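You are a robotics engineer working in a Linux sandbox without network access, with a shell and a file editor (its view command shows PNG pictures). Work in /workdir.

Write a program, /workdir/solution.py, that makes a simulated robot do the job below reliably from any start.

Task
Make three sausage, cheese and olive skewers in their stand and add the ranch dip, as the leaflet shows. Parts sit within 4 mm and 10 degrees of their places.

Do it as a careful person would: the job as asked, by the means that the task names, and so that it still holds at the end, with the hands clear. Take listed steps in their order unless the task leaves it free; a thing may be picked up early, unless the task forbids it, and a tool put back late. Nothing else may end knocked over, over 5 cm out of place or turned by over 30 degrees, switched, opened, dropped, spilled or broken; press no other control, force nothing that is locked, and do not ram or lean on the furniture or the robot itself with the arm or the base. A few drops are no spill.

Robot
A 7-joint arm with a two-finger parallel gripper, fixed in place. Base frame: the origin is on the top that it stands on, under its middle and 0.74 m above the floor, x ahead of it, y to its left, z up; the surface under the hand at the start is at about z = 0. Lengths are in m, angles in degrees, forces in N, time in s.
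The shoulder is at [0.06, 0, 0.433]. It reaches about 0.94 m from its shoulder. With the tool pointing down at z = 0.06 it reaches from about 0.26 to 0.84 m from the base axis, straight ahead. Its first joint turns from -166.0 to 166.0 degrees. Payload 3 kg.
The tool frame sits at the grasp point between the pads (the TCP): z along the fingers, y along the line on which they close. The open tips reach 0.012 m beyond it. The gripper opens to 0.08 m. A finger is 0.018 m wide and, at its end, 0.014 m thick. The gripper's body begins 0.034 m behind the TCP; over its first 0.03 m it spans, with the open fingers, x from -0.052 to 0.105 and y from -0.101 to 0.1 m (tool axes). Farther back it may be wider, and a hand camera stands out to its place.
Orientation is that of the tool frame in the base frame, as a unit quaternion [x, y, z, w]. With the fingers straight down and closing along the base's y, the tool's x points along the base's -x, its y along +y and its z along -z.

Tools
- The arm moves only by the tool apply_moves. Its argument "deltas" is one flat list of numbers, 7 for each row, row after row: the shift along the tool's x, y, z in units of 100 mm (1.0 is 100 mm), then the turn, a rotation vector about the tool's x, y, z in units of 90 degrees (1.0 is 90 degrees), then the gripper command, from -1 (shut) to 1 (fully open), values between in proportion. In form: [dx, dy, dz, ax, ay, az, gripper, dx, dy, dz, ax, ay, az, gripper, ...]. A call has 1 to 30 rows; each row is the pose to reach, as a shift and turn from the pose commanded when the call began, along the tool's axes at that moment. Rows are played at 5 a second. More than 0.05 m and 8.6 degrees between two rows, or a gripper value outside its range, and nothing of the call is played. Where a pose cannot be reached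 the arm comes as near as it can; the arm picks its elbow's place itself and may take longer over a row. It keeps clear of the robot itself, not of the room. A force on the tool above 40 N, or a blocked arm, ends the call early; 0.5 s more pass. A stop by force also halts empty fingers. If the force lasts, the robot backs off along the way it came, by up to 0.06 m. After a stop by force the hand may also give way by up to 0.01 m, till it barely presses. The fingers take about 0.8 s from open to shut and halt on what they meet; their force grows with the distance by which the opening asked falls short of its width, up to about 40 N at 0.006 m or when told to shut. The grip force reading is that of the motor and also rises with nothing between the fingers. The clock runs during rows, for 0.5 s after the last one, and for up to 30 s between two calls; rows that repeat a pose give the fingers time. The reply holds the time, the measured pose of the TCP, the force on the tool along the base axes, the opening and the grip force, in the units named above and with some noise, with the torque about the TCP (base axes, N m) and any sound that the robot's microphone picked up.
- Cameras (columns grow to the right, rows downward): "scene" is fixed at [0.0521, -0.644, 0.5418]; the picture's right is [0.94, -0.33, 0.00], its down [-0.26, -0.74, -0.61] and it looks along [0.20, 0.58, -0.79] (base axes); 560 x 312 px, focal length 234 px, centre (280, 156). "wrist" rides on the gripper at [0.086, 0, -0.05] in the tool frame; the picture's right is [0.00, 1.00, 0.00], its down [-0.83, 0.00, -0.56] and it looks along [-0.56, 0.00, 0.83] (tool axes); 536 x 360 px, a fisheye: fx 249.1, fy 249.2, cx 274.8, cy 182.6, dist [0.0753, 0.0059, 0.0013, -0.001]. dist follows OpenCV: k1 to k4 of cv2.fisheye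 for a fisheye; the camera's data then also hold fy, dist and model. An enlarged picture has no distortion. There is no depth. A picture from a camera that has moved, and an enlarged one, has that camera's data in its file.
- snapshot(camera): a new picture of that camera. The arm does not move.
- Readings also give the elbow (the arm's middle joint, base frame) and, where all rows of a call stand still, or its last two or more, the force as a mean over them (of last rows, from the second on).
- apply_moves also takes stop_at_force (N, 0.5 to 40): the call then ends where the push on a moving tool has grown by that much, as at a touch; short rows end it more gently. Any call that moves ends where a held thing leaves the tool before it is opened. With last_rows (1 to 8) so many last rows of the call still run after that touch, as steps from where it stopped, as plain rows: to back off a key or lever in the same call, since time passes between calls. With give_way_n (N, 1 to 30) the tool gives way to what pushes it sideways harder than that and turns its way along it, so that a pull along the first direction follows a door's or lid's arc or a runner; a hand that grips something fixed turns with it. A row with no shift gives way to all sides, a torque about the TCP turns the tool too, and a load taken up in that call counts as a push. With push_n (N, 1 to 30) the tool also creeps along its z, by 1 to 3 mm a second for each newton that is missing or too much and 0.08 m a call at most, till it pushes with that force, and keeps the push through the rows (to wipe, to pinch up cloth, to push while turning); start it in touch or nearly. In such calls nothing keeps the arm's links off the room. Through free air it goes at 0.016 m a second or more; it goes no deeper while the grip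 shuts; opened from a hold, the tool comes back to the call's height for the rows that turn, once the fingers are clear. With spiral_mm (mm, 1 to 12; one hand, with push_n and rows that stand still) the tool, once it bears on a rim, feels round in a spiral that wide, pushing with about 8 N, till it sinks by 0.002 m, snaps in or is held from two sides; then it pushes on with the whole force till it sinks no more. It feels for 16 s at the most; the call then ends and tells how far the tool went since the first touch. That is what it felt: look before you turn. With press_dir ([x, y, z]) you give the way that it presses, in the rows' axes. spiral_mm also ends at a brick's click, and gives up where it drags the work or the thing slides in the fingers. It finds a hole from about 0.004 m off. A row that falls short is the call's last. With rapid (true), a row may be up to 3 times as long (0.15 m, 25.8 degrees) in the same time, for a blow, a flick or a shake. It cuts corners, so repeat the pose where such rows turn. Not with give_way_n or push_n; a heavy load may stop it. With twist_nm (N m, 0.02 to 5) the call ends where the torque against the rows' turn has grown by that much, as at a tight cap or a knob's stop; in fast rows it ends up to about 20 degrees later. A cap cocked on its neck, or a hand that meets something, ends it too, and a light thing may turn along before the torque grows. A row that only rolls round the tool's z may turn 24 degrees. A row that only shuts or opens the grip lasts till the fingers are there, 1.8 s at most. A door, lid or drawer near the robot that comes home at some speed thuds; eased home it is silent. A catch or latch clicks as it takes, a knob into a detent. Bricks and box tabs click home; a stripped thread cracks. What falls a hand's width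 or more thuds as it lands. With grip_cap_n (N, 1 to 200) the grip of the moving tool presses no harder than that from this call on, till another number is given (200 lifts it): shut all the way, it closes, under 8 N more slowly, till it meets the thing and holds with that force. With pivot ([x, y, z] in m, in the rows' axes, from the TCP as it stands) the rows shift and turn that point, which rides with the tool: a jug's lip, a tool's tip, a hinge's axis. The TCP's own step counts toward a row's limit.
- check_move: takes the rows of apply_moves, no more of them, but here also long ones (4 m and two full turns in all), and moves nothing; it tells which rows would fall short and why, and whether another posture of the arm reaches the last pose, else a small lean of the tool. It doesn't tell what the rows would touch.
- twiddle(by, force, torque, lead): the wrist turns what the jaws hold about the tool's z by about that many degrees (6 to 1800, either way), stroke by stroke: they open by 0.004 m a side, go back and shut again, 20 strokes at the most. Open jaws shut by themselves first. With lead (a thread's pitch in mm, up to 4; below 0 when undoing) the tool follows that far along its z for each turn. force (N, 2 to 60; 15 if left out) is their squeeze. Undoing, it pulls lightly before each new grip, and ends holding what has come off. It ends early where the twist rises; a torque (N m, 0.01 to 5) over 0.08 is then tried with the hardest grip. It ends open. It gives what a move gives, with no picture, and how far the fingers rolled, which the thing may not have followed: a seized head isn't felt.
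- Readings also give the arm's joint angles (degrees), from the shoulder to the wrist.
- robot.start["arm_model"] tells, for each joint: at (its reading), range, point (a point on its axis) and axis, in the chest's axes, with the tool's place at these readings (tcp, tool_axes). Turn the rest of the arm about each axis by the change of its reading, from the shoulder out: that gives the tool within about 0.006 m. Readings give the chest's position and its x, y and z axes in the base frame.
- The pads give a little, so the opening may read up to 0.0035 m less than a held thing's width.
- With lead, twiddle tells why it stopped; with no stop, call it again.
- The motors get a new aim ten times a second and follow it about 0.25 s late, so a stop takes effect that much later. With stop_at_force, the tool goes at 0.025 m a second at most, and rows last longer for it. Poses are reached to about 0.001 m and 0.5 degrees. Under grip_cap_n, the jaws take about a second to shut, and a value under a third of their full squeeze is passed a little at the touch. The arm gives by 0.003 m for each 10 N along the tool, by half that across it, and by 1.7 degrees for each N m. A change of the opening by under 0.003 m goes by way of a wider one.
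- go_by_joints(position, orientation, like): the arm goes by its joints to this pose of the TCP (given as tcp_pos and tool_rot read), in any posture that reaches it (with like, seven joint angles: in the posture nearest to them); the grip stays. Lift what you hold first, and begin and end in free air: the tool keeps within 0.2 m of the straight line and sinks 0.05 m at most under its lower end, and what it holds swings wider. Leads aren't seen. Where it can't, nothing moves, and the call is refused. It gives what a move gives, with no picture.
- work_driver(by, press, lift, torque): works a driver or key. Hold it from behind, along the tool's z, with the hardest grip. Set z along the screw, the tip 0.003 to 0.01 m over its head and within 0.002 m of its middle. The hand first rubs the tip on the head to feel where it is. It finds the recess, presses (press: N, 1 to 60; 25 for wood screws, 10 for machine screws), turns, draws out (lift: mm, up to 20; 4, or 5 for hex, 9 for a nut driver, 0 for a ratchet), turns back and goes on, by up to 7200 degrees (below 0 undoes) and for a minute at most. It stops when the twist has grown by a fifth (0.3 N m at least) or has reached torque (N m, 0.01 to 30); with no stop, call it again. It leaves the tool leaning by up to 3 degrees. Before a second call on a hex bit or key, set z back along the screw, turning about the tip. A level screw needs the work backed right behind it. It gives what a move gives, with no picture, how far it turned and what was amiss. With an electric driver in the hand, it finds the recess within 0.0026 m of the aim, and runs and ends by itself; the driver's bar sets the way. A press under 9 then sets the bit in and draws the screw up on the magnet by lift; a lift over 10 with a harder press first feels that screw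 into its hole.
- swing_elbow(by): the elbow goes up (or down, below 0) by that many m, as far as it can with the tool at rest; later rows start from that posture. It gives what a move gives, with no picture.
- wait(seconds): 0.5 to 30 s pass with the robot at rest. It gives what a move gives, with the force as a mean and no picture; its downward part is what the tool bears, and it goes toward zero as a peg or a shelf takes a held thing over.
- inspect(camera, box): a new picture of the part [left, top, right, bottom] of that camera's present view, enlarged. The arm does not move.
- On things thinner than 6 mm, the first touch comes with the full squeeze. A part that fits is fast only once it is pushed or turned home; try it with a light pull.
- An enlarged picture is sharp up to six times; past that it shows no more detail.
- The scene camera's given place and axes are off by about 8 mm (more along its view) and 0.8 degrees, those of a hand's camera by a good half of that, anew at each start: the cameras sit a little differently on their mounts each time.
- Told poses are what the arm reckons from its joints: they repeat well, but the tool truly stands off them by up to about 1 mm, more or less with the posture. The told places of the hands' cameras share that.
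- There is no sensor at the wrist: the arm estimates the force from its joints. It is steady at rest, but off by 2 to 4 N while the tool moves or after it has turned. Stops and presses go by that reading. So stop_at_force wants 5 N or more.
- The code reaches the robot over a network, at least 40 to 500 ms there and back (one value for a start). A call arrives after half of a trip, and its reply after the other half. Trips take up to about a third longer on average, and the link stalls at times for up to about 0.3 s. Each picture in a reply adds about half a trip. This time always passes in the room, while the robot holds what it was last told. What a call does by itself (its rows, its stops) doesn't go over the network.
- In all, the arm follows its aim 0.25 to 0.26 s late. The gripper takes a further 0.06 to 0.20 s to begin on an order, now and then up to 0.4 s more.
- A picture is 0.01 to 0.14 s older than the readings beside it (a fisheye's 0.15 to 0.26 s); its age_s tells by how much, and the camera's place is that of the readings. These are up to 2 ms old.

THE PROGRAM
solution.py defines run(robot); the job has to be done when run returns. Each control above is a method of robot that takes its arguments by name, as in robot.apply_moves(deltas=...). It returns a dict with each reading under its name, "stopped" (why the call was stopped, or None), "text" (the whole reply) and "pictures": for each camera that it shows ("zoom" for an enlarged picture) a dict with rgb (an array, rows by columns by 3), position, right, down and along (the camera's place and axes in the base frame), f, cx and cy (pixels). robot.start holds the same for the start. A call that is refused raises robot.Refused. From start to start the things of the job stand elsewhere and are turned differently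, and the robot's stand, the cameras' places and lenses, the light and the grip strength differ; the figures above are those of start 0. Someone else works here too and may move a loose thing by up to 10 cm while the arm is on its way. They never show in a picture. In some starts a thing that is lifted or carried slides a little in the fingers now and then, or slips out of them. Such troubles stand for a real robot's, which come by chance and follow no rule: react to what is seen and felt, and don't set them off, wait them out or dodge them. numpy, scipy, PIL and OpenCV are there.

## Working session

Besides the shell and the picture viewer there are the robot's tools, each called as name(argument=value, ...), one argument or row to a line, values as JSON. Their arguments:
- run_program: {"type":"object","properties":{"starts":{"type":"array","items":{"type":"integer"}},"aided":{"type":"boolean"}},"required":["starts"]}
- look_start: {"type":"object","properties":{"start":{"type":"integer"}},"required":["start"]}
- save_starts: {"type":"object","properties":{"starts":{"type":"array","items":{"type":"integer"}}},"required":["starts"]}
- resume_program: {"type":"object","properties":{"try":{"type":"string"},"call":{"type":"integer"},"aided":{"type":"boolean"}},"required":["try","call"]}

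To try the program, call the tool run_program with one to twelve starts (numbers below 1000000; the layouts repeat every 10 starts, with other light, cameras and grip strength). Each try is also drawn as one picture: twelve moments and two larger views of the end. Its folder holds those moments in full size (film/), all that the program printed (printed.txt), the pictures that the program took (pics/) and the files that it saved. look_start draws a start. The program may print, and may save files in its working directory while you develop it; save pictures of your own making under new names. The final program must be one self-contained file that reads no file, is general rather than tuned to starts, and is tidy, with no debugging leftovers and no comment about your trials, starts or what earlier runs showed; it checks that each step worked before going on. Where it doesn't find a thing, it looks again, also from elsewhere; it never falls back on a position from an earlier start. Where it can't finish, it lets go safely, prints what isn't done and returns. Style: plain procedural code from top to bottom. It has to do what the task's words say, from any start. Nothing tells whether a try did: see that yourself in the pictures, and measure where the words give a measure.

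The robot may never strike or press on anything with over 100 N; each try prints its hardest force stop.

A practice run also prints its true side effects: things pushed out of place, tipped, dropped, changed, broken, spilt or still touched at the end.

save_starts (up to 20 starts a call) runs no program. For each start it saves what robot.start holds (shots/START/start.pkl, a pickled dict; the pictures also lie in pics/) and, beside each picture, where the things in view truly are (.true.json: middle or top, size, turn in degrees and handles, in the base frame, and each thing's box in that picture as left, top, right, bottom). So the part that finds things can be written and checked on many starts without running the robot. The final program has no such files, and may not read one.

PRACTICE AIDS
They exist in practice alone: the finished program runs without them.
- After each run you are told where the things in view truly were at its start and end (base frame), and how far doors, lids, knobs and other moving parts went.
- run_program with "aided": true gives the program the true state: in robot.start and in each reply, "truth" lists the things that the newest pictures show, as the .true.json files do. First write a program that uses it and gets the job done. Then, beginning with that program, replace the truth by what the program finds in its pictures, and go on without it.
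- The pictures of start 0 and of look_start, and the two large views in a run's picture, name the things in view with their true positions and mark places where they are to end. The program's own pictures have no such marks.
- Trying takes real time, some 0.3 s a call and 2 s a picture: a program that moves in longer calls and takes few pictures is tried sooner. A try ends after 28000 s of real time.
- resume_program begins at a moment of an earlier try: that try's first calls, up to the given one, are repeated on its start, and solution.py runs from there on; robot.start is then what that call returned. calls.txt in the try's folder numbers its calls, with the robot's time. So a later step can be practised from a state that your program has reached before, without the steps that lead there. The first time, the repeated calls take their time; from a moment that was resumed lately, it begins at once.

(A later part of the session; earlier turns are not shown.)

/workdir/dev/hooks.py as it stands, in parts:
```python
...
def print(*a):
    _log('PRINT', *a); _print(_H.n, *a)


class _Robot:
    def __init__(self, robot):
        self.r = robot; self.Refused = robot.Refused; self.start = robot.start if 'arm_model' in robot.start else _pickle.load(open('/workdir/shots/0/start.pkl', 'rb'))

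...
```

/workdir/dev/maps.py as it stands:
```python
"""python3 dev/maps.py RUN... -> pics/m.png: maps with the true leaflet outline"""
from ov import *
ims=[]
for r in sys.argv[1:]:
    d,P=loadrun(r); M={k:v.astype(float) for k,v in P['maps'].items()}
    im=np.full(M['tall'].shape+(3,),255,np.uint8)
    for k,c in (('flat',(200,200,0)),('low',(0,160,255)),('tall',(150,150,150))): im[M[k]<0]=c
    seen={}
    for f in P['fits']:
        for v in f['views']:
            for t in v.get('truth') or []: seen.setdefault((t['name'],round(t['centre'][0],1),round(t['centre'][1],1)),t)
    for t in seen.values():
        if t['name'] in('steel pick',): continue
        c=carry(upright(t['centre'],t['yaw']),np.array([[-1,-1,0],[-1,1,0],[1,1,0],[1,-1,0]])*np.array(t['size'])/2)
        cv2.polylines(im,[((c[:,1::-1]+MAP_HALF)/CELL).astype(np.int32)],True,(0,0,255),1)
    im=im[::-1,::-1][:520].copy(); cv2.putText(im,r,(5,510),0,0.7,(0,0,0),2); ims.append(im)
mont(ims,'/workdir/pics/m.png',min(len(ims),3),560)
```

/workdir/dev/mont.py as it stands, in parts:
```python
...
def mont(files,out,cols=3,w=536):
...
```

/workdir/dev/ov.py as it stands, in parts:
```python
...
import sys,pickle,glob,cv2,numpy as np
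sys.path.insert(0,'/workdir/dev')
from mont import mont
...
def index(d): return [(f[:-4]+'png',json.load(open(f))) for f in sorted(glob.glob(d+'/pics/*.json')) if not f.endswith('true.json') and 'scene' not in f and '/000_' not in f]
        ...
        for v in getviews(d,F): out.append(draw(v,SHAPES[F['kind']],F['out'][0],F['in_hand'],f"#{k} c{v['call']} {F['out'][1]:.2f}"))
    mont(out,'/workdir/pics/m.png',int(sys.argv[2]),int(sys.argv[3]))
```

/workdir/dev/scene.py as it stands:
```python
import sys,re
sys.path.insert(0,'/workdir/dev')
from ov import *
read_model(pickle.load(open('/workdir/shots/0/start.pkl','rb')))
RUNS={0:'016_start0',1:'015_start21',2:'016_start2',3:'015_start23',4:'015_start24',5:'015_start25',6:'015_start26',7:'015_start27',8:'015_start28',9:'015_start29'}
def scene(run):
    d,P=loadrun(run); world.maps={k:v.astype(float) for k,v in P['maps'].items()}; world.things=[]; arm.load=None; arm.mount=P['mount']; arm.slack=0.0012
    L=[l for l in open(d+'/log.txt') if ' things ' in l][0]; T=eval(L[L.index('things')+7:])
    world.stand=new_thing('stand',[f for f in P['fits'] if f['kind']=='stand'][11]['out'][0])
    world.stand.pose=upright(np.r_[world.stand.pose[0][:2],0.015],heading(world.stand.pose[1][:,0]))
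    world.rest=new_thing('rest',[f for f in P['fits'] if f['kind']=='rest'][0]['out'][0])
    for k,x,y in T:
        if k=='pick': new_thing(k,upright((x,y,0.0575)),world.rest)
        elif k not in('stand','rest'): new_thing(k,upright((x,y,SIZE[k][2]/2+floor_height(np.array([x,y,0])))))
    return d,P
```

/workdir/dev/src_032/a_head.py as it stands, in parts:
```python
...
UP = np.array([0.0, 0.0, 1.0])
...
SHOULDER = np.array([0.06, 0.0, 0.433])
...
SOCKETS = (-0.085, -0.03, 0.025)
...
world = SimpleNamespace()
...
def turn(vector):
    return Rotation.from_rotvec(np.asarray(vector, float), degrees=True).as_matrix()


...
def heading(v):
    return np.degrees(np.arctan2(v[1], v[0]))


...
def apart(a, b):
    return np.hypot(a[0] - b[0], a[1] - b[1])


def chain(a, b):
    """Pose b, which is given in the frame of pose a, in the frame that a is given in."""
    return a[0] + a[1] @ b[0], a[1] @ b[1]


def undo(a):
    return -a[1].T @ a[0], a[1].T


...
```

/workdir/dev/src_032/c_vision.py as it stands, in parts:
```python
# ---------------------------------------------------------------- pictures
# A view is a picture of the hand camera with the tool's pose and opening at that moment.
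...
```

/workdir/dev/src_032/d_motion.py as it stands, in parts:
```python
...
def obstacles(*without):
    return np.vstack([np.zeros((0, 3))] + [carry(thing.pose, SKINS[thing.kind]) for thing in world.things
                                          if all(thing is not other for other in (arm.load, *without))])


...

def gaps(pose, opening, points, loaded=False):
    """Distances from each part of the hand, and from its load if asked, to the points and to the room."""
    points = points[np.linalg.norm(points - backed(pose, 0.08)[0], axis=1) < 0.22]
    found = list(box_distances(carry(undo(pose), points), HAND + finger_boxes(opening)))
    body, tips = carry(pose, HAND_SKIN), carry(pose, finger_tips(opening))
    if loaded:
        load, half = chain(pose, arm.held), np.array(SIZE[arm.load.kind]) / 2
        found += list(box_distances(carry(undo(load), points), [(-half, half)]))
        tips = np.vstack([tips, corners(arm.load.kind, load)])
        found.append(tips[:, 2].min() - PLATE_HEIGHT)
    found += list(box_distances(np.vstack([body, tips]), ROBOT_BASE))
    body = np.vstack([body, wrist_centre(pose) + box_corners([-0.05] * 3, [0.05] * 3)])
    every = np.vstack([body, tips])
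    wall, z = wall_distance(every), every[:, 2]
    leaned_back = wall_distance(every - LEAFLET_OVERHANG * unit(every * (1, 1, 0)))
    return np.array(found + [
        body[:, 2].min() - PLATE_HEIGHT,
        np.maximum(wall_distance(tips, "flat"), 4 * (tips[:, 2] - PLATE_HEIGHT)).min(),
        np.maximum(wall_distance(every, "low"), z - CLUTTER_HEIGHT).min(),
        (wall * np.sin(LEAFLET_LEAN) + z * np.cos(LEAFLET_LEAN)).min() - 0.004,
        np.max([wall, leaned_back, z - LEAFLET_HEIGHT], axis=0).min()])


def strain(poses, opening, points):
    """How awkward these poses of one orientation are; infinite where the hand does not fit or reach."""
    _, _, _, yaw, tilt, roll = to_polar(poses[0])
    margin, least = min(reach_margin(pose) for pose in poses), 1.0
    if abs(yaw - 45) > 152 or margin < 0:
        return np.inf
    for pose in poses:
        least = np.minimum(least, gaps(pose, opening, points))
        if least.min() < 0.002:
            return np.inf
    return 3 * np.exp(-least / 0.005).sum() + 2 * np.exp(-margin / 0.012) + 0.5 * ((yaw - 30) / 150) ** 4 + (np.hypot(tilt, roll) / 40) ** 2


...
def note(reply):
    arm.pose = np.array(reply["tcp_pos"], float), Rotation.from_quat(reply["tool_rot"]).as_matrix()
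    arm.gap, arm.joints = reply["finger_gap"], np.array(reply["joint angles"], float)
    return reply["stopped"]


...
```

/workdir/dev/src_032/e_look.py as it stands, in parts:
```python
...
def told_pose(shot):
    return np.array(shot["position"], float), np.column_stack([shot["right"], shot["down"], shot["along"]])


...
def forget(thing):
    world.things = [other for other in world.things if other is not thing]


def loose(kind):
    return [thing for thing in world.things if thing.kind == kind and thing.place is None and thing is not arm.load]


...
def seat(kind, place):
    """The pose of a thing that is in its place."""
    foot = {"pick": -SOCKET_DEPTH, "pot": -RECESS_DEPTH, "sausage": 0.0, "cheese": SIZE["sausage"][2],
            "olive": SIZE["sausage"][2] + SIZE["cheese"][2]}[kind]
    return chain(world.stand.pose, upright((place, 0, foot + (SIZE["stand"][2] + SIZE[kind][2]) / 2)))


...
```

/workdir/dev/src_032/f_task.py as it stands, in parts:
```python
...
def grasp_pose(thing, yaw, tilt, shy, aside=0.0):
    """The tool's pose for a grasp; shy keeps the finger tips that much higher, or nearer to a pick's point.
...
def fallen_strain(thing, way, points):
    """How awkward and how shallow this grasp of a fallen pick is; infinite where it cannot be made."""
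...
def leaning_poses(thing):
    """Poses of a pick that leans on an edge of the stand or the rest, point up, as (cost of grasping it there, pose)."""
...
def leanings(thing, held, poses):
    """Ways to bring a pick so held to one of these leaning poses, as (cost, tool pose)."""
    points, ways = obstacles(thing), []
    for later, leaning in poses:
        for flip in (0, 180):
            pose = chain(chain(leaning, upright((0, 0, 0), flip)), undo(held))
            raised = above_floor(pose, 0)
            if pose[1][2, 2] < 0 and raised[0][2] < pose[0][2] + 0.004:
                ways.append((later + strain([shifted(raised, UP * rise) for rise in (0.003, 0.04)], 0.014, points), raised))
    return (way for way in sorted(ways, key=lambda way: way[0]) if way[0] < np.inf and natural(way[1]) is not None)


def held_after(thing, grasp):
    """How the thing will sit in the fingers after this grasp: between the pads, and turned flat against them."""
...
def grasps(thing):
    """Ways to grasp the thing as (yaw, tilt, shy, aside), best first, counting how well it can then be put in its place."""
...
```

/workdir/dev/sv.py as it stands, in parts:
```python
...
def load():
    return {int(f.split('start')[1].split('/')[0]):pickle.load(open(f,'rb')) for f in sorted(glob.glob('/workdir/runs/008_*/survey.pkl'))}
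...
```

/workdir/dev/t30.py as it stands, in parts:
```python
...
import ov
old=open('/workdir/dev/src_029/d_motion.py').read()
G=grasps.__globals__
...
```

run_program(
  starts=[100,101,102,103,104,105],
)

```text
start 100: the program ran to its end; ended at 803 s after 445 calls; force stops 0; side effects: none; picture: runs/032_start100/film.png
truly, at the start (base frame, m): skewer stand middle [0.335, -0.388, 0.015], turned -177.0 degrees; sausage slice middle [0.065, -0.387, 0.008], turned 5.0 degrees; cheese cube middle [0.41, -0.269, 0.01], turned -85.0 degrees; green olive middle [0.335, -0.586, 0.012], turned 163.0 degrees; steel pick middle [0.155, -0.249, 0.058], turned -82.0 degrees; sausage slice middle [0.373, -0.107, 0.015], turned 78.0 degrees; cheese cube middle [0.106, -0.452, 0.01], turned 40.0 degrees; green olive middle [0.135, -0.175, 0.012], turned -4.0 degrees; steel pick middle [0.16, -0.289, 0.058], turned -82.0 degrees; sausage slice middle [0.436, -0.144, 0.008], turned -41.0 degrees; cheese cube middle [0.281, -0.194, 0.01], turned -26.0 degrees; green olive middle [0.285, -0.277, 0.012], turned 100.0 degrees; steel pick middle [0.166, -0.328, 0.058], turned -82.0 degrees; ranch pot middle [0.18, -0.564, 0.02], turned 29.0 degrees; pick rest middle [0.162, -0.289, 0.013], turned -82.0 degrees
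truly, at the end (base frame, m): skewer stand middle [0.335, -0.388, 0.015], turned -177.0 degrees; sausage slice middle [0.421, -0.385, 0.038], turned -3.0 degrees; cheese cube middle [0.421, -0.385, 0.056], turned -89.0 degrees; green olive middle [0.365, -0.387, 0.078], turned -107.0 degrees; sausage slice middle [0.31, -0.389, 0.038], turned -36.0 degrees; cheese cube middle [0.31, -0.39, 0.056], turned 90.0 degrees; green olive middle [0.31, -0.39, 0.078], turned -106.0 degrees; sausage slice middle [0.365, -0.388, 0.038], turned 8.0 degrees; cheese cube middle [0.364, -0.388, 0.056], turned -87.0 degrees; green olive middle [0.42, -0.385, 0.078], turned 131.0 degrees; steel pick middle [0.42, -0.385, 0.061], turned -15.0 degrees; ranch pot middle [0.252, -0.392, 0.028], turned 46.0 degrees; narrow tasting plate middle [0.34, -0.512, 0.004], turned -90.0 degrees; pick rest middle [0.162, -0.288, 0.013], turned -82.0 degrees; skewer leaflet middle [0.576, -0.306, 0.133], turned -92.0 degrees; long tasting plate middle [0.305, -0.105, 0.004], turned -90.0 degrees
The three skewers and the dip are in the stand.

start 101: the program ran to its end; ended at 761 s after 468 calls; force stops 0; side effects: none; picture: runs/032_start101/film.png
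truly, at the start (base frame, m): skewer stand middle [0.456, 0.004, 0.015], turned -45.0 degrees; sausage slice middle [0.221, 0.049, 0.015], turned -38.0 degrees; cheese cube middle [0.368, -0.004, 0.01], turned -29.0 degrees; green olive middle [0.492, -0.262, 0.012], turned -114.0 degrees; steel pick middle [0.282, -0.09, 0.058], turned -57.0 degrees; sausage slice middle [0.472, 0.131, 0.008], turned -59.0 degrees; cheese cube middle [0.381, 0.231, 0.01], turned 73.0 degrees; green olive middle [0.386, -0.091, 0.012], turned -8.0 degrees; steel pick middle [0.304, -0.123, 0.058], turned -57.0 degrees; sausage slice middle [0.423, 0.174, 0.008], turned 90.0 degrees; cheese cube middle [0.582, 0.053, 0.01], turned 145.0 degrees; green olive middle [0.594, -0.015, 0.012], turned 21.0 degrees; steel pick middle [0.326, -0.157, 0.058], turned -57.0 degrees; ranch pot middle [0.432, -0.212, 0.02], turned -149.0 degrees; skewer leaflet middle [0.639, 0.186, 0.133], turned -45.0 degrees; brass thumb screw middle [0.262, 0.297, 0.024], turned 135.0 degrees
truly, at the end (base frame, m): skewer stand middle [0.456, 0.003, 0.015], turned -45.0 degrees; sausage slice middle [0.473, -0.014, 0.038], turned -24.0 degrees; cheese cube middle [0.434, 0.023, 0.056], turned 45.0 degrees; green olive middle [0.474, -0.015, 0.078], turned -85.0 degrees; steel pick middle [0.473, -0.014, 0.061], turned -63.0 degrees; sausage slice middle [0.396, 0.063, 0.038], turned -62.0 degrees; cheese cube middle [0.473, -0.014, 0.056], turned -135.0 degrees; green olive middle [0.394, 0.063, 0.078], turned 7.0 degrees; steel pick middle [0.434, 0.024, 0.061], turned -65.0 degrees; sausage slice middle [0.434, 0.023, 0.038], turned 23.0 degrees; cheese cube middle [0.396, 0.063, 0.056], turned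 -135.0 degrees; green olive middle [0.434, 0.025, 0.078], turned -54.0 degrees; steel pick middle [0.395, 0.063, 0.061], turned 28.0 degrees; ranch pot middle [0.514, -0.056, 0.028], turned -149.0 degrees; pick rest middle [0.306, -0.122, 0.013], turned -56.0 degrees; long tasting plate middle [0.268, 0.115, 0.004], turned -51.0 degrees
Trouble: a cheese cube is not square with the stand.
The three skewers and the dip are in the stand.

start 102: the program ran to its end; ended at 3808 s after 1825 calls; force stops 7, the hardest at 40 N; side effects: none; picture: runs/032_start102/film.png
truly, at the start (base frame, m): skewer stand middle [0.387, -0.317, 0.015], turned -90.0 degrees; sausage slice middle [0.14, -0.171, 0.008], turned 16.0 degrees; cheese cube middle [0.295, -0.351, 0.01], turned -64.0 degrees; green olive middle [0.128, -0.312, 0.012], turned 88.0 degrees; steel pick middle [0.195, -0.274, 0.058], turned -97.0 degrees; sausage slice middle [0.251, -0.111, 0.015], turned -129.0 degrees; cheese cube middle [0.256, -0.434, 0.01], turned 72.0 degrees; green olive middle [0.434, -0.48, 0.019], turned -174.0 degrees; steel pick middle [0.19, -0.313, 0.058], turned -97.0 degrees; sausage slice middle [0.293, -0.279, 0.008], turned -5.0 degrees; cheese cube middle [0.267, -0.163, 0.017], turned -176.0 degrees; green olive middle [0.393, -0.459, 0.01], turned 3.0 degrees; steel pick middle [0.185, -0.353, 0.058], turned -97.0 degrees; ranch pot middle [0.273, -0.601, 0.02], turned -125.0 degrees; skewer leaflet middle [0.57, -0.297, 0.133], turned -92.0 degrees; pick rest middle [0.192, -0.313, 0.013], turned -97.0 degrees
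truly, at the end (base frame, m): skewer stand middle [0.387, -0.317, 0.015], turned -90.0 degrees; sausage slice middle [0.14, -0.171, 0.008], turned 16.0 degrees; cheese cube middle [0.295, -0.351, 0.01], turned -64.0 degrees; green olive middle [0.128, -0.312, 0.012], turned 88.0 degrees; steel pick middle [0.196, -0.262, 0.057], turned -90.0 degrees; sausage slice middle [0.251, -0.111, 0.015], turned -129.0 degrees; cheese cube middle [0.256, -0.434, 0.01], turned 72.0 degrees; green olive middle [0.434, -0.48, 0.019], turned -174.0 degrees; steel pick middle [0.196, -0.302, 0.057], turned -90.0 degrees; sausage slice middle [0.293, -0.279, 0.008], turned -5.0 degrees; cheese cube middle [0.267, -0.163, 0.017], turned -176.0 degrees; green olive middle [0.393, -0.459, 0.01], turned 3.0 degrees; steel pick middle [0.095, -0.498, 0.002], turned 34.0 degrees; ranch pot middle [0.273, -0.601, 0.02], turned -125.0 degrees; pick rest middle [0.198, -0.301, 0.013], turned -90.0 degrees; narrow tasting plate middle [0.34, -0.512, 0.004], turned -90.0 degrees
Trouble: the pick left the fingers.
Trouble: the fingers missed the pick.
Trouble: the fingers missed the pick.
Trouble: no good hold of the pick was found.
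Trouble: no good hold of the pick was found.
Trouble: no good hold of the pick was found.
Trouble: no good hold of the pick was found.
Trouble: no good hold of the pick was found.
Trouble: no good hold of the pick was found.
Trouble: no good hold of the pick was found.
Trouble: the pick left the fingers.
Trouble: the pick left the fingers.
Trouble: no good hold of the pick was found.
Trouble: no good hold of the pick was found.
Not in place: pick, pick, pick, sausage, sausage, sausage, cheese, cheese, cheese, olive, olive, olive, pot.

start 103: the program ran to its end; ended at 822 s after 433 calls; force stops 0; side effects: none; picture: runs/032_start103/film.png
truly, at the start (base frame, m): skewer stand middle [0.441, 0.045, 0.015], turned 50.0 degrees; sausage slice middle [0.241, 0.024, 0.015], turned -77.0 degrees; cheese cube middle [0.544, -0.059, 0.01], turned -79.0 degrees; green olive middle [0.482, -0.336, 0.012], turned -126.0 degrees; steel pick middle [0.291, -0.098, 0.058], turned -30.0 degrees; sausage slice middle [0.42, 0.185, 0.008], turned -148.0 degrees; cheese cube middle [0.566, -0.018, 0.01], turned -168.0 degrees; green olive middle [0.499, -0.014, 0.012], turned -146.0 degrees; steel pick middle [0.325, -0.118, 0.058], turned -30.0 degrees; sausage slice middle [0.376, 0.13, 0.015], turned 158.0 degrees; cheese cube middle [0.283, 0.089, 0.017], turned 100.0 degrees; green olive middle [0.507, -0.106, 0.012], turned 168.0 degrees; steel pick middle [0.36, -0.138, 0.058], turned -30.0 degrees; ranch pot middle [0.354, -0.254, 0.02], turned 26.0 degrees; skewer leaflet middle [0.639, 0.186, 0.133], turned -45.0 degrees; long tasting plate middle [0.289, 0.087, 0.004], turned -53.0 degrees
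truly, at the end (base frame, m): skewer stand middle [0.441, 0.045, 0.015], turned 50.0 degrees; sausage slice middle [0.422, 0.022, 0.038], turned -45.0 degrees; cheese cube middle [0.457, 0.063, 0.056], turned -39.0 degrees; green olive middle [0.457, 0.062, 0.078], turned -121.0 degrees; steel pick middle [0.457, 0.063, 0.061], turned -25.0 degrees; sausage slice middle [0.457, 0.064, 0.038], turned -99.0 degrees; cheese cube middle [0.387, -0.02, 0.056], turned 50.0 degrees; green olive middle [0.388, -0.02, 0.078], turned 173.0 degrees; steel pick middle [0.422, 0.022, 0.061], turned 64.0 degrees; sausage slice middle [0.387, -0.021, 0.038], turned 72.0 degrees; cheese cube middle [0.422, 0.021, 0.056], turned -41.0 degrees; green olive middle [0.423, 0.022, 0.078], turned -63.0 degrees; steel pick middle [0.387, -0.02, 0.061], turned 5.0 degrees; ranch pot middle [0.494, 0.108, 0.028], turned 77.0 degrees; long tasting plate middle [0.289, 0.087, 0.004], turned -53.0 degrees; pick rest middle [0.326, -0.116, 0.013], turned -30.0 degrees
The three skewers and the dip are in the stand.

start 104: the program ran to its end; ended at 903 s after 450 calls; force stops 0; side effects: none; picture: runs/032_start104/film.png
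truly, at the start (base frame, m): skewer stand middle [0.338, -0.334, 0.015], turned -97.0 degrees; sausage slice middle [0.097, -0.293, 0.008], turned 157.0 degrees; cheese cube middle [0.442, -0.09, 0.01], turned 36.0 degrees; green olive middle [0.203, -0.468, 0.012], turned 146.0 degrees; steel pick middle [0.164, -0.247, 0.058], turned -90.0 degrees; sausage slice middle [0.43, -0.23, 0.008], turned -98.0 degrees; cheese cube middle [0.442, -0.377, 0.01], turned 145.0 degrees; green olive middle [0.23, -0.281, 0.012], turned -120.0 degrees; steel pick middle [0.164, -0.287, 0.058], turned -90.0 degrees; sausage slice middle [0.261, -0.105, 0.015], turned 169.0 degrees; cheese cube middle [0.185, -0.174, 0.017], turned -155.0 degrees; green olive middle [0.391, -0.611, 0.012], turned -167.0 degrees; steel pick middle [0.164, -0.327, 0.058], turned -90.0 degrees; ranch pot middle [0.14, -0.557, 0.02], turned -168.0 degrees; pick rest middle [0.166, -0.287, 0.013], turned -90.0 degrees; narrow tasting plate middle [0.34, -0.512, 0.004], turned -90.0 degrees
truly, at the end (base frame, m): skewer stand middle [0.338, -0.334, 0.015], turned -97.0 degrees; sausage slice middle [0.335, -0.359, 0.038], turned -165.0 degrees; cheese cube middle [0.343, -0.305, 0.056], turned -98.0 degrees; green olive middle [0.343, -0.304, 0.078], turned 49.0 degrees; steel pick middle [0.335, -0.359, 0.061], turned -81.0 degrees; sausage slice middle [0.35, -0.25, 0.038], turned -138.0 degrees; cheese cube middle [0.349, -0.249, 0.056], turned 82.0 degrees; green olive middle [0.349, -0.25, 0.078], turned -54.0 degrees; steel pick middle [0.342, -0.305, 0.061], turned -68.0 degrees; sausage slice middle [0.343, -0.305, 0.038], turned -93.0 degrees; cheese cube middle [0.335, -0.359,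 0.056], turned 172.0 degrees; green olive middle [0.335, -0.361, 0.078], turned 64.0 degrees; steel pick middle [0.349, -0.25, 0.061], turned -8.0 degrees; ranch pot middle [0.328, -0.417, 0.028], turned -176.0 degrees; pick rest middle [0.166, -0.287, 0.013], turned -90.0 degrees; skewer leaflet middle [0.583, -0.306, 0.133], turned -90.0 degrees
Trouble: the cheese is not where it was.
The three skewers and the dip are in the stand.

start 105: the program ran to its end; ended at 801 s after 455 calls; force stops 0; side effects: none; picture: runs/032_start105/film.png
truly, at the start (base frame, m): skewer stand middle [0.328, -0.29, 0.015], turned -87.0 degrees; sausage slice middle [0.348, -0.06, 0.015], turned 122.0 degrees; cheese cube middle [0.351, -0.131, 0.01], turned 158.0 degrees; green olive middle [0.432, -0.539, 0.012], turned -58.0 degrees; steel pick middle [0.195, -0.233, 0.058], turned -96.0 degrees; sausage slice middle [0.441, -0.195, 0.008], turned 36.0 degrees; cheese cube middle [0.231, -0.378, 0.01], turned 178.0 degrees; green olive middle [0.128, -0.184, 0.012], turned 83.0 degrees; steel pick middle [0.19, -0.273, 0.058], turned -96.0 degrees; sausage slice middle [0.465, -0.008, 0.008], turned 156.0 degrees; cheese cube middle [0.445, -0.12, 0.01], turned 157.0 degrees; green olive middle [0.085, -0.285, 0.012], turned 123.0 degrees; steel pick middle [0.186, -0.313, 0.058], turned -96.0 degrees; ranch pot middle [0.434, -0.38, 0.02], turned -118.0 degrees; skewer leaflet middle [0.584, -0.27, 0.133], turned -90.0 degrees; narrow tasting plate middle [0.34, -0.462, 0.004], turned -90.0 degrees
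truly, at the end (base frame, m): skewer stand middle [0.328, -0.29, 0.015], turned -87.0 degrees; sausage slice middle [0.327, -0.259, 0.038], turned 5.0 degrees; cheese cube middle [0.327, -0.259, 0.056], turned -176.0 degrees; green olive middle [0.325, -0.205, 0.078], turned 64.0 degrees; steel pick middle [0.33, -0.314, 0.061], turned -111.0 degrees; sausage slice middle [0.324, -0.205, 0.038], turned 100.0 degrees; cheese cube middle [0.325, -0.205, 0.056], turned -172.0 degrees; green olive middle [0.329, -0.261, 0.078], turned 56.0 degrees; steel pick middle [0.328, -0.26, 0.061], turned -70.0 degrees; sausage slice middle [0.33, -0.315, 0.038], turned 145.0 degrees; cheese cube middle [0.33, -0.315, 0.056], turned -87.0 degrees; green olive middle [0.33, -0.314, 0.078], turned 158.0 degrees; steel pick middle [0.325, -0.205, 0.061], turned -12.0 degrees; ranch pot middle [0.333, -0.372, 0.028], turned -144.0 degrees; pick rest middle [0.192, -0.273, 0.013], turned -96.0 degrees; narrow tasting plate middle [0.34, -0.462, 0.004], turned -90.0 degrees
Trouble: the pot is not where it was.
The three skewers and the dip are in the stand.
```

```bash
cd /workdir; ls runs/032_start102 runs/032_start102/film; ls runs/032_start102/pics | wc -l; head -c 600 runs/032_start102/calls.txt; ls runs/032_start102/pics | sed -n '1,120p' | grep png | tr '\n' ' '; cat runs/032_start102/pics/$(ls runs/032_start102/pics | grep json | sed -n 30p)
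```

```text
runs/032_start102:
calls.txt
film
film.png
pics
printed.txt
solution.py

runs/032_start102/film:
00_0s.png
01_112s.png
02_189s.png
03_372s.png
04_576s.png
05_996s.png
06_1228s.png
07_1686s.png
08_2081s.png
09_2844s.png
10_3322s.png
11_3808s.png
1046
1 1.1 s wait
2 1.2 s snapshot
3 1.5 s check_move
4 6.4 s apply_moves
5 6.5 s snapshot
6 6.8 s check_move
7 9.0 s apply_moves
8 9.2 s snapshot
9 9.4 s check_move
10 11.7 s apply_moves
11 11.8 s snapshot
12 12.1 s check_move
13 14.3 s apply_moves
14 14.5 s snapshot
15 14.7 s check_move
16 17.0 s apply_moves
17 17.1 s snapshot
18 17.4 s check_move
19 19.6 s apply_moves
20 19.8 s snapshot
21 20.0 s check_move
22 22.3 s apply_moves
23 22.5 s snapshot
24 49.6 s check_move
25 54.5 s apply_moves
26 54.6 s inspect
27 55.7 s check_move
28 59.8 s apply_moves
29 59.9 s inspect
30 60.9 s check_move
31 63.3000_scene.png 000_wrist.png 002_wrist.png 006_wrist.png 009_wrist.png 013_wrist.png 016_wrist.png 020_wrist.png 023_wrist.png 027_wrist.png 031_zoom.png 036_zoom.png 039_zoom.png 043_zoom.png 046_zoom.png 050_zoom.png 057_zoom.png 058_zoom.png 062_zoom.png 068_zoom.png 069_zoom.png 077_wrist.png 080_wrist.png 084_wrist.png 087_wrist.png 091_zoom.png 092_zoom.png 097_zoom.png 098_zoom.png 1004_wrist.png 1007_wrist.png 1010_wrist.png 1013_wrist.png 1016_zoom.png 1017_zoom.png 1021_zoom.png 1022_zoom.png 1025_zoom.png 102_zoom.png 1032_zoom.png 1033_zoom.png 1042_wrist.png 1046_wrist.png 1049_wrist.png 1052_wrist.png 1055_zoom.png 1056_zoom.png 1060_zoom.png 1061_zoom.png 1064_zoom.png 1071_zoom.png 1072_zoom.png 1081_wrist.png 1084_wrist.png 1087_wrist.png 1090_wrist.png 1094_zoom.png 1095_zoom.png 1099_zoom.png 1100_zoom.png {"position": [0.2059, -0.4563, 0.2564], "right": [0.327, -0.945, 0.0035], "down": [-0.8635, -0.2974, 0.4074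], "along": [-0.3839, -0.1362, -0.9133], "f": 249.1, "cx": 274.8, "cy": 182.6, "fy": 249.2, "dist": [0.0753, 0.0059, 0.0013, -0.001], "model": "fisheye", "age_s": 0.167}
```

View /workdir/runs/032_start102/film.png

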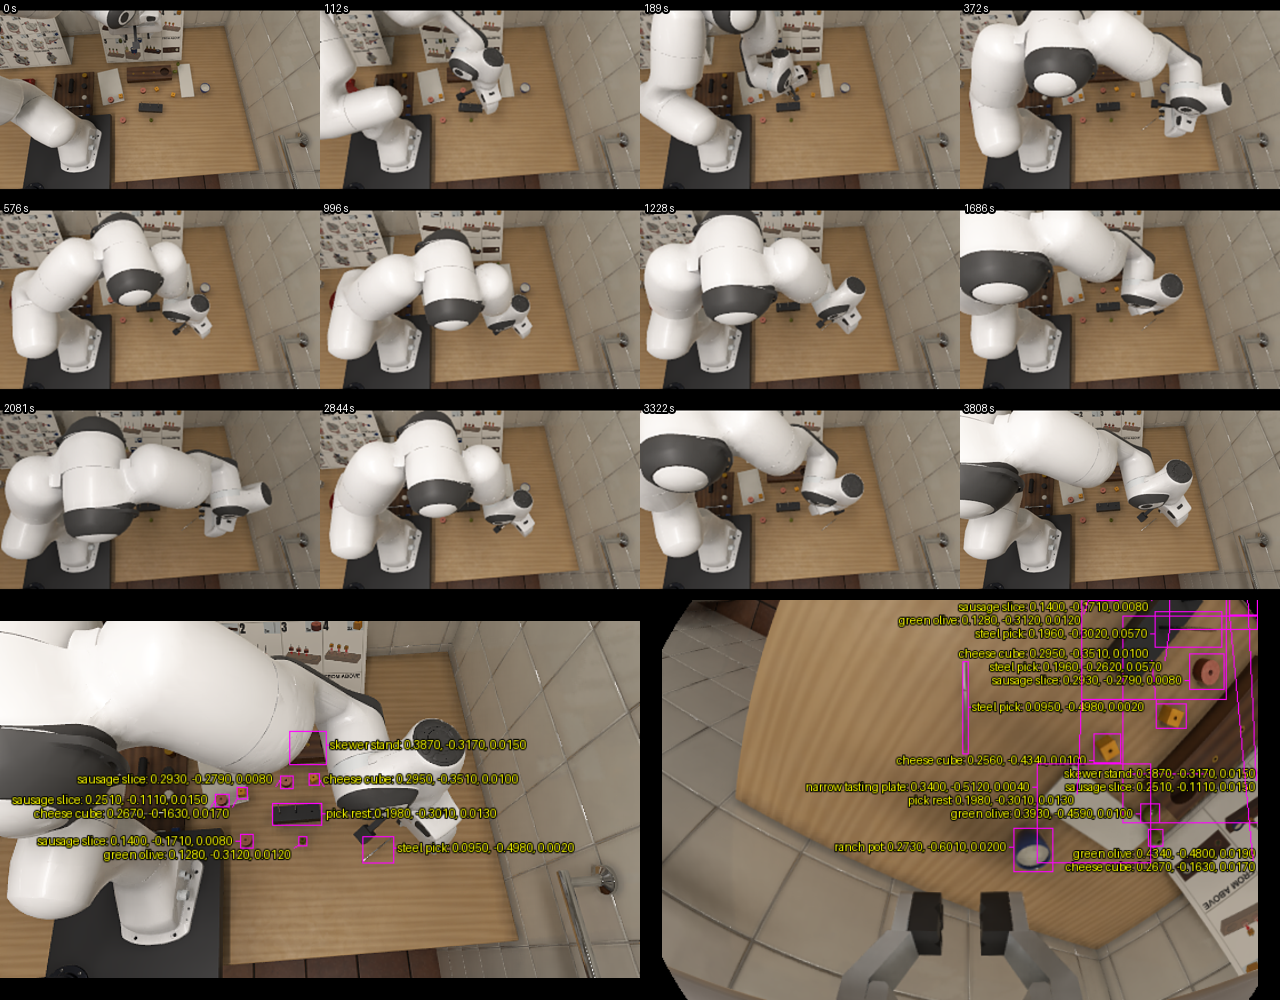

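```bash
cd /workdir; cat dev/mont.py; cat > dev/seq.py <<'E'
"""python3 dev/seq.py RUN from to cols width -> pics/m.png of the program's pictures; prints the tool's polar pose"""
import sys, glob, json, os
sys.path.insert(0,'/workdir/dev')
from ov import *
from mont import mont
run,a,b,cols,w=sys.argv[1],*map(int,sys.argv[2:6])
files=sorted((f for f in glob.glob(f'/workdir/runs/{run}/pics/*.png') if a<=int(os.path.basename(f).split('_')[0])<=b and (len(sys.argv)<7 or sys.argv[6] in f)),key=lambda f:int(os.path.basename(f).split('_')[0]))
S=pickle.load(open('/workdir/shots/0/start.pkl','rb'))
mount=chain(undo((np.array(S['tcp_pos']),Rotation.from_quat(S['tool_rot']).as_matrix())),told_pose(S['pictures']['wrist']))
ims=[]
for f in files:
    J=json.load(open(f[:-3]+'json')); im=cv2.imread(f); n=os.path.basename(f)[:-4]
    im=cv2.resize(im,(w,int(w*im.shape[0]/im.shape[1])),interpolation=cv2.INTER_AREA); pad=np.zeros((w,w,3),np.uint8); pad[:min(w,len(im))]=im[:w]
    cv2.putText(pad,n.split('_')[0],(3,14),0,0.5,(0,255,255),1); ims.append(pad)
mont(ims,'/workdir/pics/m.png',cols,w); print(len(ims))
E
python3 dev/seq.py 032_start102 50 420 10 160
```

```text
import sys,cv2,numpy as np
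def mont(files,out,cols=3,w=536):
    ims=[]
    for f in files:
        i=cv2.imread(f) if isinstance(f,str) else f
        i=cv2.resize(i,(w,int(i.shape[0]*w/i.shape[1])),interpolation=cv2.INTER_AREA if w<i.shape[1] else cv2.INTER_CUBIC)
        if isinstance(f,str): cv2.putText(i,f.split('/')[-1][:-4],(3,14),0,0.45,(0,255,255),1)
        ims.append(i)
    R=[]
    for k in range(0,len(ims),cols):
        r=ims[k:k+cols]; h=max(i.shape[0] for i in r)
        r=[np.pad(i,((0,h-i.shape[0]),(0,0),(0,0))) for i in r]+[np.zeros((h,w,3),np.uint8)]*(cols-len(r))
        R.append(np.hstack(r))
    cv2.imwrite(out,np.vstack(R))
if __name__=='__main__':
    mont(sys.argv[3:],'/workdir/pics/m.png',int(sys.argv[1]),int(sys.argv[2]))
96
```

View /workdir/pics/m.png

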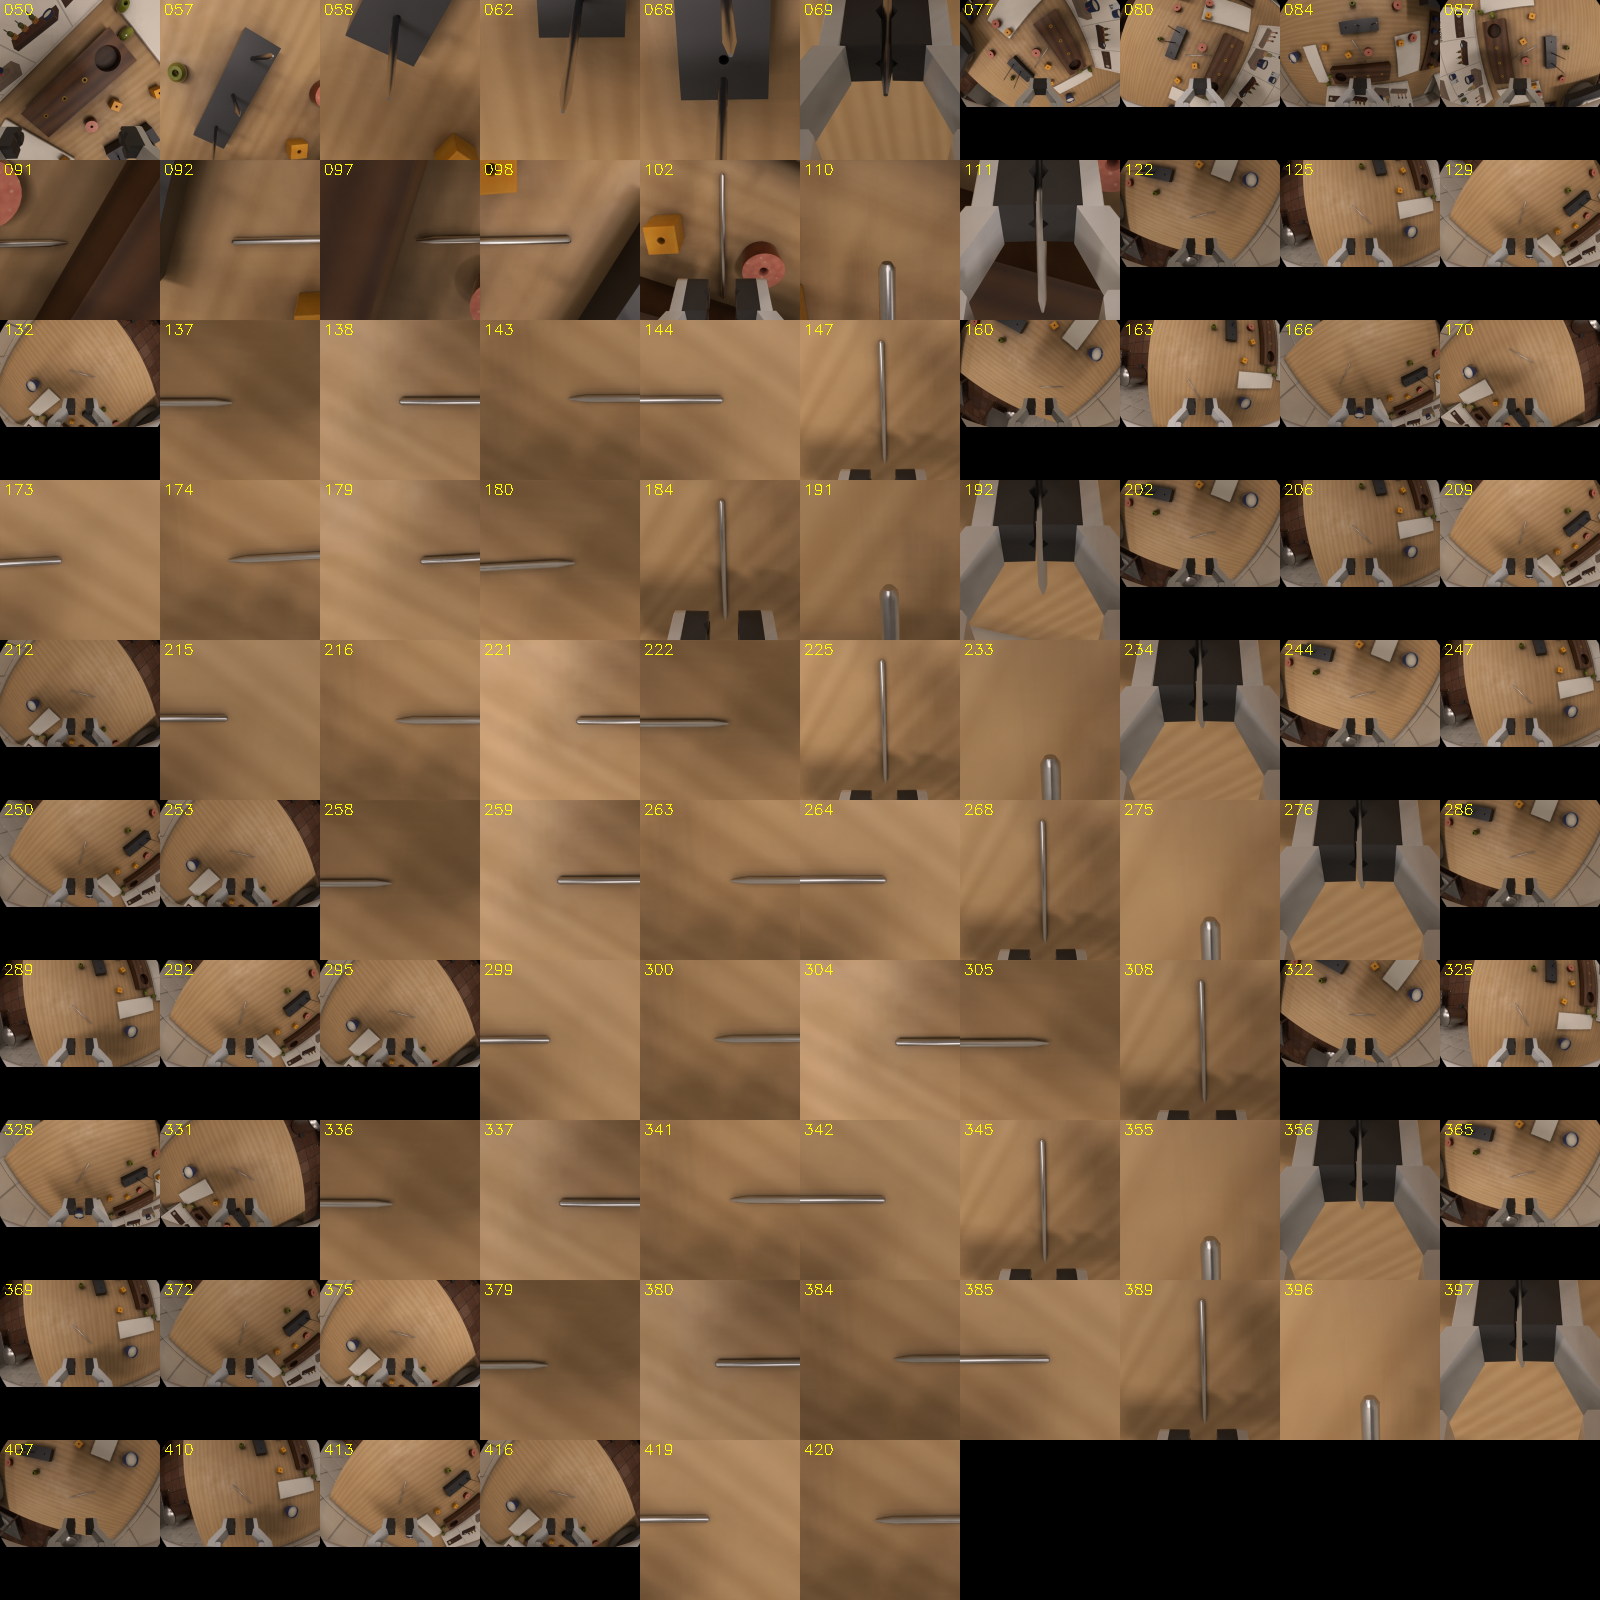

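```bash
cd /workdir; cat > dev/t31.py <<'E'
import sys, time
from scene import *
G=grasps.__globals__
newgaps=G['gaps']
old=open('/workdir/dev/src_029/d_motion.py').read()
ns=dict(G); ns['LEAFLET_OVERHANG']=0.03
exec(old[old.index('def gaps'):old.index('def strain')],ns)
oldgaps=ns['gaps']
world.random=np.random.default_rng(0)
for run in sys.argv[1:]:
  for g in (newgaps,oldgaps):
    G['gaps']=g
    d,P=scene(run)
    for t in list(world.things):
        if t.kind=='pot' and t.pose[0][1]>0.3: forget(t)
    t=min(loose('pick'),key=lambda t:-apart(t.pose[0],SHOULDER)); t.base=None
    t.pose=(np.array([0.095,-0.498,0.00175]),turn(UP*-56)@turn([0,90,0]))
    L=leaning_poses(t)
    print(run,'leaning poses',[(round(float(c),1),np.round(p[0],3).tolist(),round(heading(p[1][:,2]))) for c,p in L])
    for tilt in (-25,-12,0,12,25):
      for flip in (0,180):
        held=held_after(t,grasp_pose(t,heading(t.pose[1][:,2])+flip,tilt,0.002))
        print('  ',tilt,flip,round(float(fallen_strain(t,(heading(t.pose[1][:,2])+flip,tilt,0.002),obstacles(t))),1),[round(float(c),1) for c,p in leanings(t,held,L)])
E
cd dev; python3 t31.py 030_start62 022_start42 2>&1 | cut -c1-250; cd ..; python3 dev/maps.py 030_start62 022_start42
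```

```text
Traceback (most recent call last):
  File "/workdir/dev/t31.py", line 13, in <module>
    d,P=scene(run)
        ~~~~~^^^^^
  File "/workdir/dev/scene.py", line 11, in scene
    world.rest=new_thing('rest',[f for f in P['fits'] if f['kind']=='rest'][0]['out'][0])
                                ~~~~~~~~~~~~~~~~~~~~~~~~~~~~~~~~~~~~~~~~~~~^^^
IndexError: list index out of range
```

```bash
cd /workdir/dev; python3 t31.py 022_start42 016_start2 2>&1 | cut -c1-300; cd ..; grep -E "FALLEN GRASPS|SET DOWN|OVER|PRINT" runs/022_start42/log.txt | cut -c1-200 | head -40
```

```text
022_start42 leaning poses []
   -25 0 inf []
   -25 180 inf []
   -12 0 2.6 []
   -12 180 inf []
   0 0 1.0 []
   0 180 inf []
   12 0 2.6 []
   12 180 inf []
   25 0 inf []
   25 180 inf []
022_start42 leaning poses []
   -25 0 inf []
   -25 180 inf []
   -12 0 2.6 []
   -12 180 inf []
   0 0 1.0 []
   0 180 inf []
   12 0 2.6 []
   12 180 inf []
   25 0 inf []
   25 180 inf []
016_start2 leaning poses []
   -25 0 inf []
   -25 180 inf []
   -12 0 2.6 []
   -12 180 inf []
   0 0 1.0 []
   0 180 inf []
   12 0 2.6 []
   12 180 inf []
   25 0 inf []
   25 180 inf []
016_start2 leaning poses []
   -25 0 inf []
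   -25 180 inf []
   -12 0 2.6 []
   -12 180 inf []
   0 0 1.0 []
   0 180 inf []
   12 0 2.6 []
   12 180 inf []
   25 0 inf []
   25 180 inf []
[72 178s] OVER [-0.085  0.   ] [-35.627, 0.401, 0.142, 35.054, 0.115, 0.114] [-1.1, 19.4, -26.4, 151.8, 38.2, 13.8, -63.0]
[99 220s] OVER [-0.03  0.  ] [-41.621, 0.433, 0.142, -3.917, 0.228, -0.344] [-34.1, 19.0, -5.9, 148.2, 7.1, 13.2, -1.1]
[126 263s] OVER [ 0.025 -0.   ] [-46.426, 0.472, 0.142, 46.655, -8.604, -0.017] [-25.5, 23.9, -15.4, 140.6, 51.0, 14.9, -88.8]
[154 308s] OVER [-0.085   0.0355] [-35.775, 0.399, 0.164, -8.892, -0.256, -0.019] [-29.5, 11.6, -5.2, 155.5, 4.8, 12.8, 5.5]
[187 368s] OVER [-0.03   0.033] [-41.495, 0.433, 0.167, -18.599, -19.825, -0.241] [-3.3, 21.4, -40.4, 157.0, -28.5, -14.2, 49.5]
[220 420s] OVER [0.025 0.027] [-46.818, 0.47, 0.167, -88.254, 30.209, 0.071] [-76.6, 22.4, 22.9, 136.7, 39.6, 34.6, 44.9]
[256 474s] OVER [-0.085   0.0196] [-35.543, 0.401, 0.165, 36.5, -11.139, 0.367] [-77.8, 15.8, 33.1, 159.0, -20.3, 0.3, -26.9]
[288 528s] OVER [-0.03    0.0189] [-41.599, 0.432, 0.166, -48.9, -11.196, -0.114] [14.2, 23.1, -43.3, 151.1, 39.0, 8.7, 26.0]
[322 579s] OVER [0.025  0.0196] [-46.495, 0.472, 0.164, 46.497, 0.917, -0.229] [-65.3, 19.7, 16.3, 141.3, -17.7, 21.0, -33.2]
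[360 654s] SET DOWN [-75.326, 0.462, 0.084, 0.118, 45.302, 0.008]
[375 678s] OVER [-0.085  0.   ] [-35.681, 0.399, 0.165, 5.423, -10.129, -0.113] [-41.1, 12.3, 4.9, 160.8, -0.1, -3.0, -6.1]
[405 725s] OVER [-0.03  0.  ] [-41.562, 0.433, 0.169, -3.521, -9.992, 0.172] [-34.4, 14.2, -4.4, 154.9, 11.3, 1.1, -4.9]
[435 772s] OVER [0.025 0.   ] [-46.598, 0.472, 0.168, 76.499, -19.761, -0.516] [-111.0, 33.5, 52.3, 143.4, -22.1, 16.4, -72.3]
[465 818s] OVER [0.083 0.   ] [-50.954, 0.514, 0.095, -83.761, 10.366, -0.403] [-56.9, 34.1, 5.3, 128.8, 21.0, 20.3, 62.4]
[483 838s] PRINT The three skewers and the dip are in the stand.
```

```bash
cd /workdir/dev; cat > t32.py <<'E'
import sys, time
from scene import *
from multiprocessing import Pool
R={0:'023_start40',1:'023_start41',2:'022_start42',3:'024_start43',4:'023_start44',5:'024_start45',6:'015_start26',7:'023_start47',8:'024_start48',9:'015_start29'}
def state(run,done,left):
    scene(run); world.random=np.random.default_rng(0)
    for t in list(world.things):
        if t.kind=='pot' and apart(t.pose[0],(0.22,0.49))<0.08: forget(t)
    P=sorted(loose('pick'),key=lambda t:-apart(t.pose[0],SHOULDER))
    for p,s in zip(P[:done],SOCKETS): p.pose,p.base,p.place=seat('pick',s),world.stand,s
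    t=P[done]; t.base=None; t.pose=(np.array([0.0,-0.6,0.00175]),turn(UP*-56)@turn([0,90,0]))
    return t
def flat_holds(t):
    return [held_after(t,grasp_pose(t,heading(t.pose[1][:,2])+flip,tilt,0.002)) for flip in (0,180) for tilt in (0,)]
def job(a):
    k,done=a
    t=state(R[k],done,2-done); t0=time.time()
    L=leaning_poses(t); t1=time.time()-t0
    return k,done,len(L),[[round(float(c),1) for c,p in list(leanings(t,h,L))[:3]] for h in flat_holds(t)],round(t1,1)
if __name__=='__main__':
    with Pool(4) as p:
        for r in p.map(job,[(k,d) for k in R for d in range(3)]): print(*r)
E
nproc; time python3 t32.py
```

```text
2
0 0 7 [[4.6, 4.7, 5.3], [4.8, 4.8]] 0.5
0 1 4 [[4.6], []] 0.3
0 2 8 [[4.7, 5.2, 5.2], [5.5, 5.5, 5.5]] 0.6
1 0 6 [[4.6, 4.6, 4.6], []] 0.3
1 1 3 [[4.6, 4.6, 4.8], []] 0.3
1 2 6 [[4.8, 5.2], []] 0.4
2 0 0 [[], []] 0.3
2 1 0 [[], []] 0.1
2 2 4 [[5.2, 5.2], []] 0.3
3 0 3 [[4.8, 4.9], [4.7, 4.8]] 0.4
3 1 1 [[5.0], [4.9]] 0.2
3 2 1 [[], []] 0.3
4 0 8 [[4.6, 4.6, 4.7], []] 0.3
4 1 3 [[4.6, 4.6, 4.7], []] 0.2
4 2 3 [[4.6, 5.2], []] 0.5
5 0 9 [[4.6, 4.8, 6.4], []] 0.4
5 1 4 [[4.7, 6.4], []] 0.4
5 2 6 [[5.2, 5.4, 6.4], []] 0.4
6 0 2 [[], []] 0.2
6 1 2 [[], []] 0.2
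6 2 0 [[], []] 0.1
7 0 4 [[4.6, 5.5], []] 0.3
7 1 2 [[4.6, 5.5], []] 0.2
7 2 5 [[5.2, 5.2, 5.3], []] 0.3
8 0 5 [[4.6, 4.6, 4.8], []] 0.3
8 1 2 [[4.6, 4.6], []] 0.2
8 2 7 [[4.6, 5.2, 5.2], [5.5, 5.5, 5.5]] 0.4
9 0 16 [[5.8, 5.8, 5.9], [4.7, 4.7, 4.7]] 0.3
9 1 7 [[], [4.9]] 0.4
9 2 11 [[4.8, 4.8, 4.8], [4.9, 4.9, 5.0]] 0.4
real	0m5.086s
user	0m8.610s
sys	0m0.903s
```

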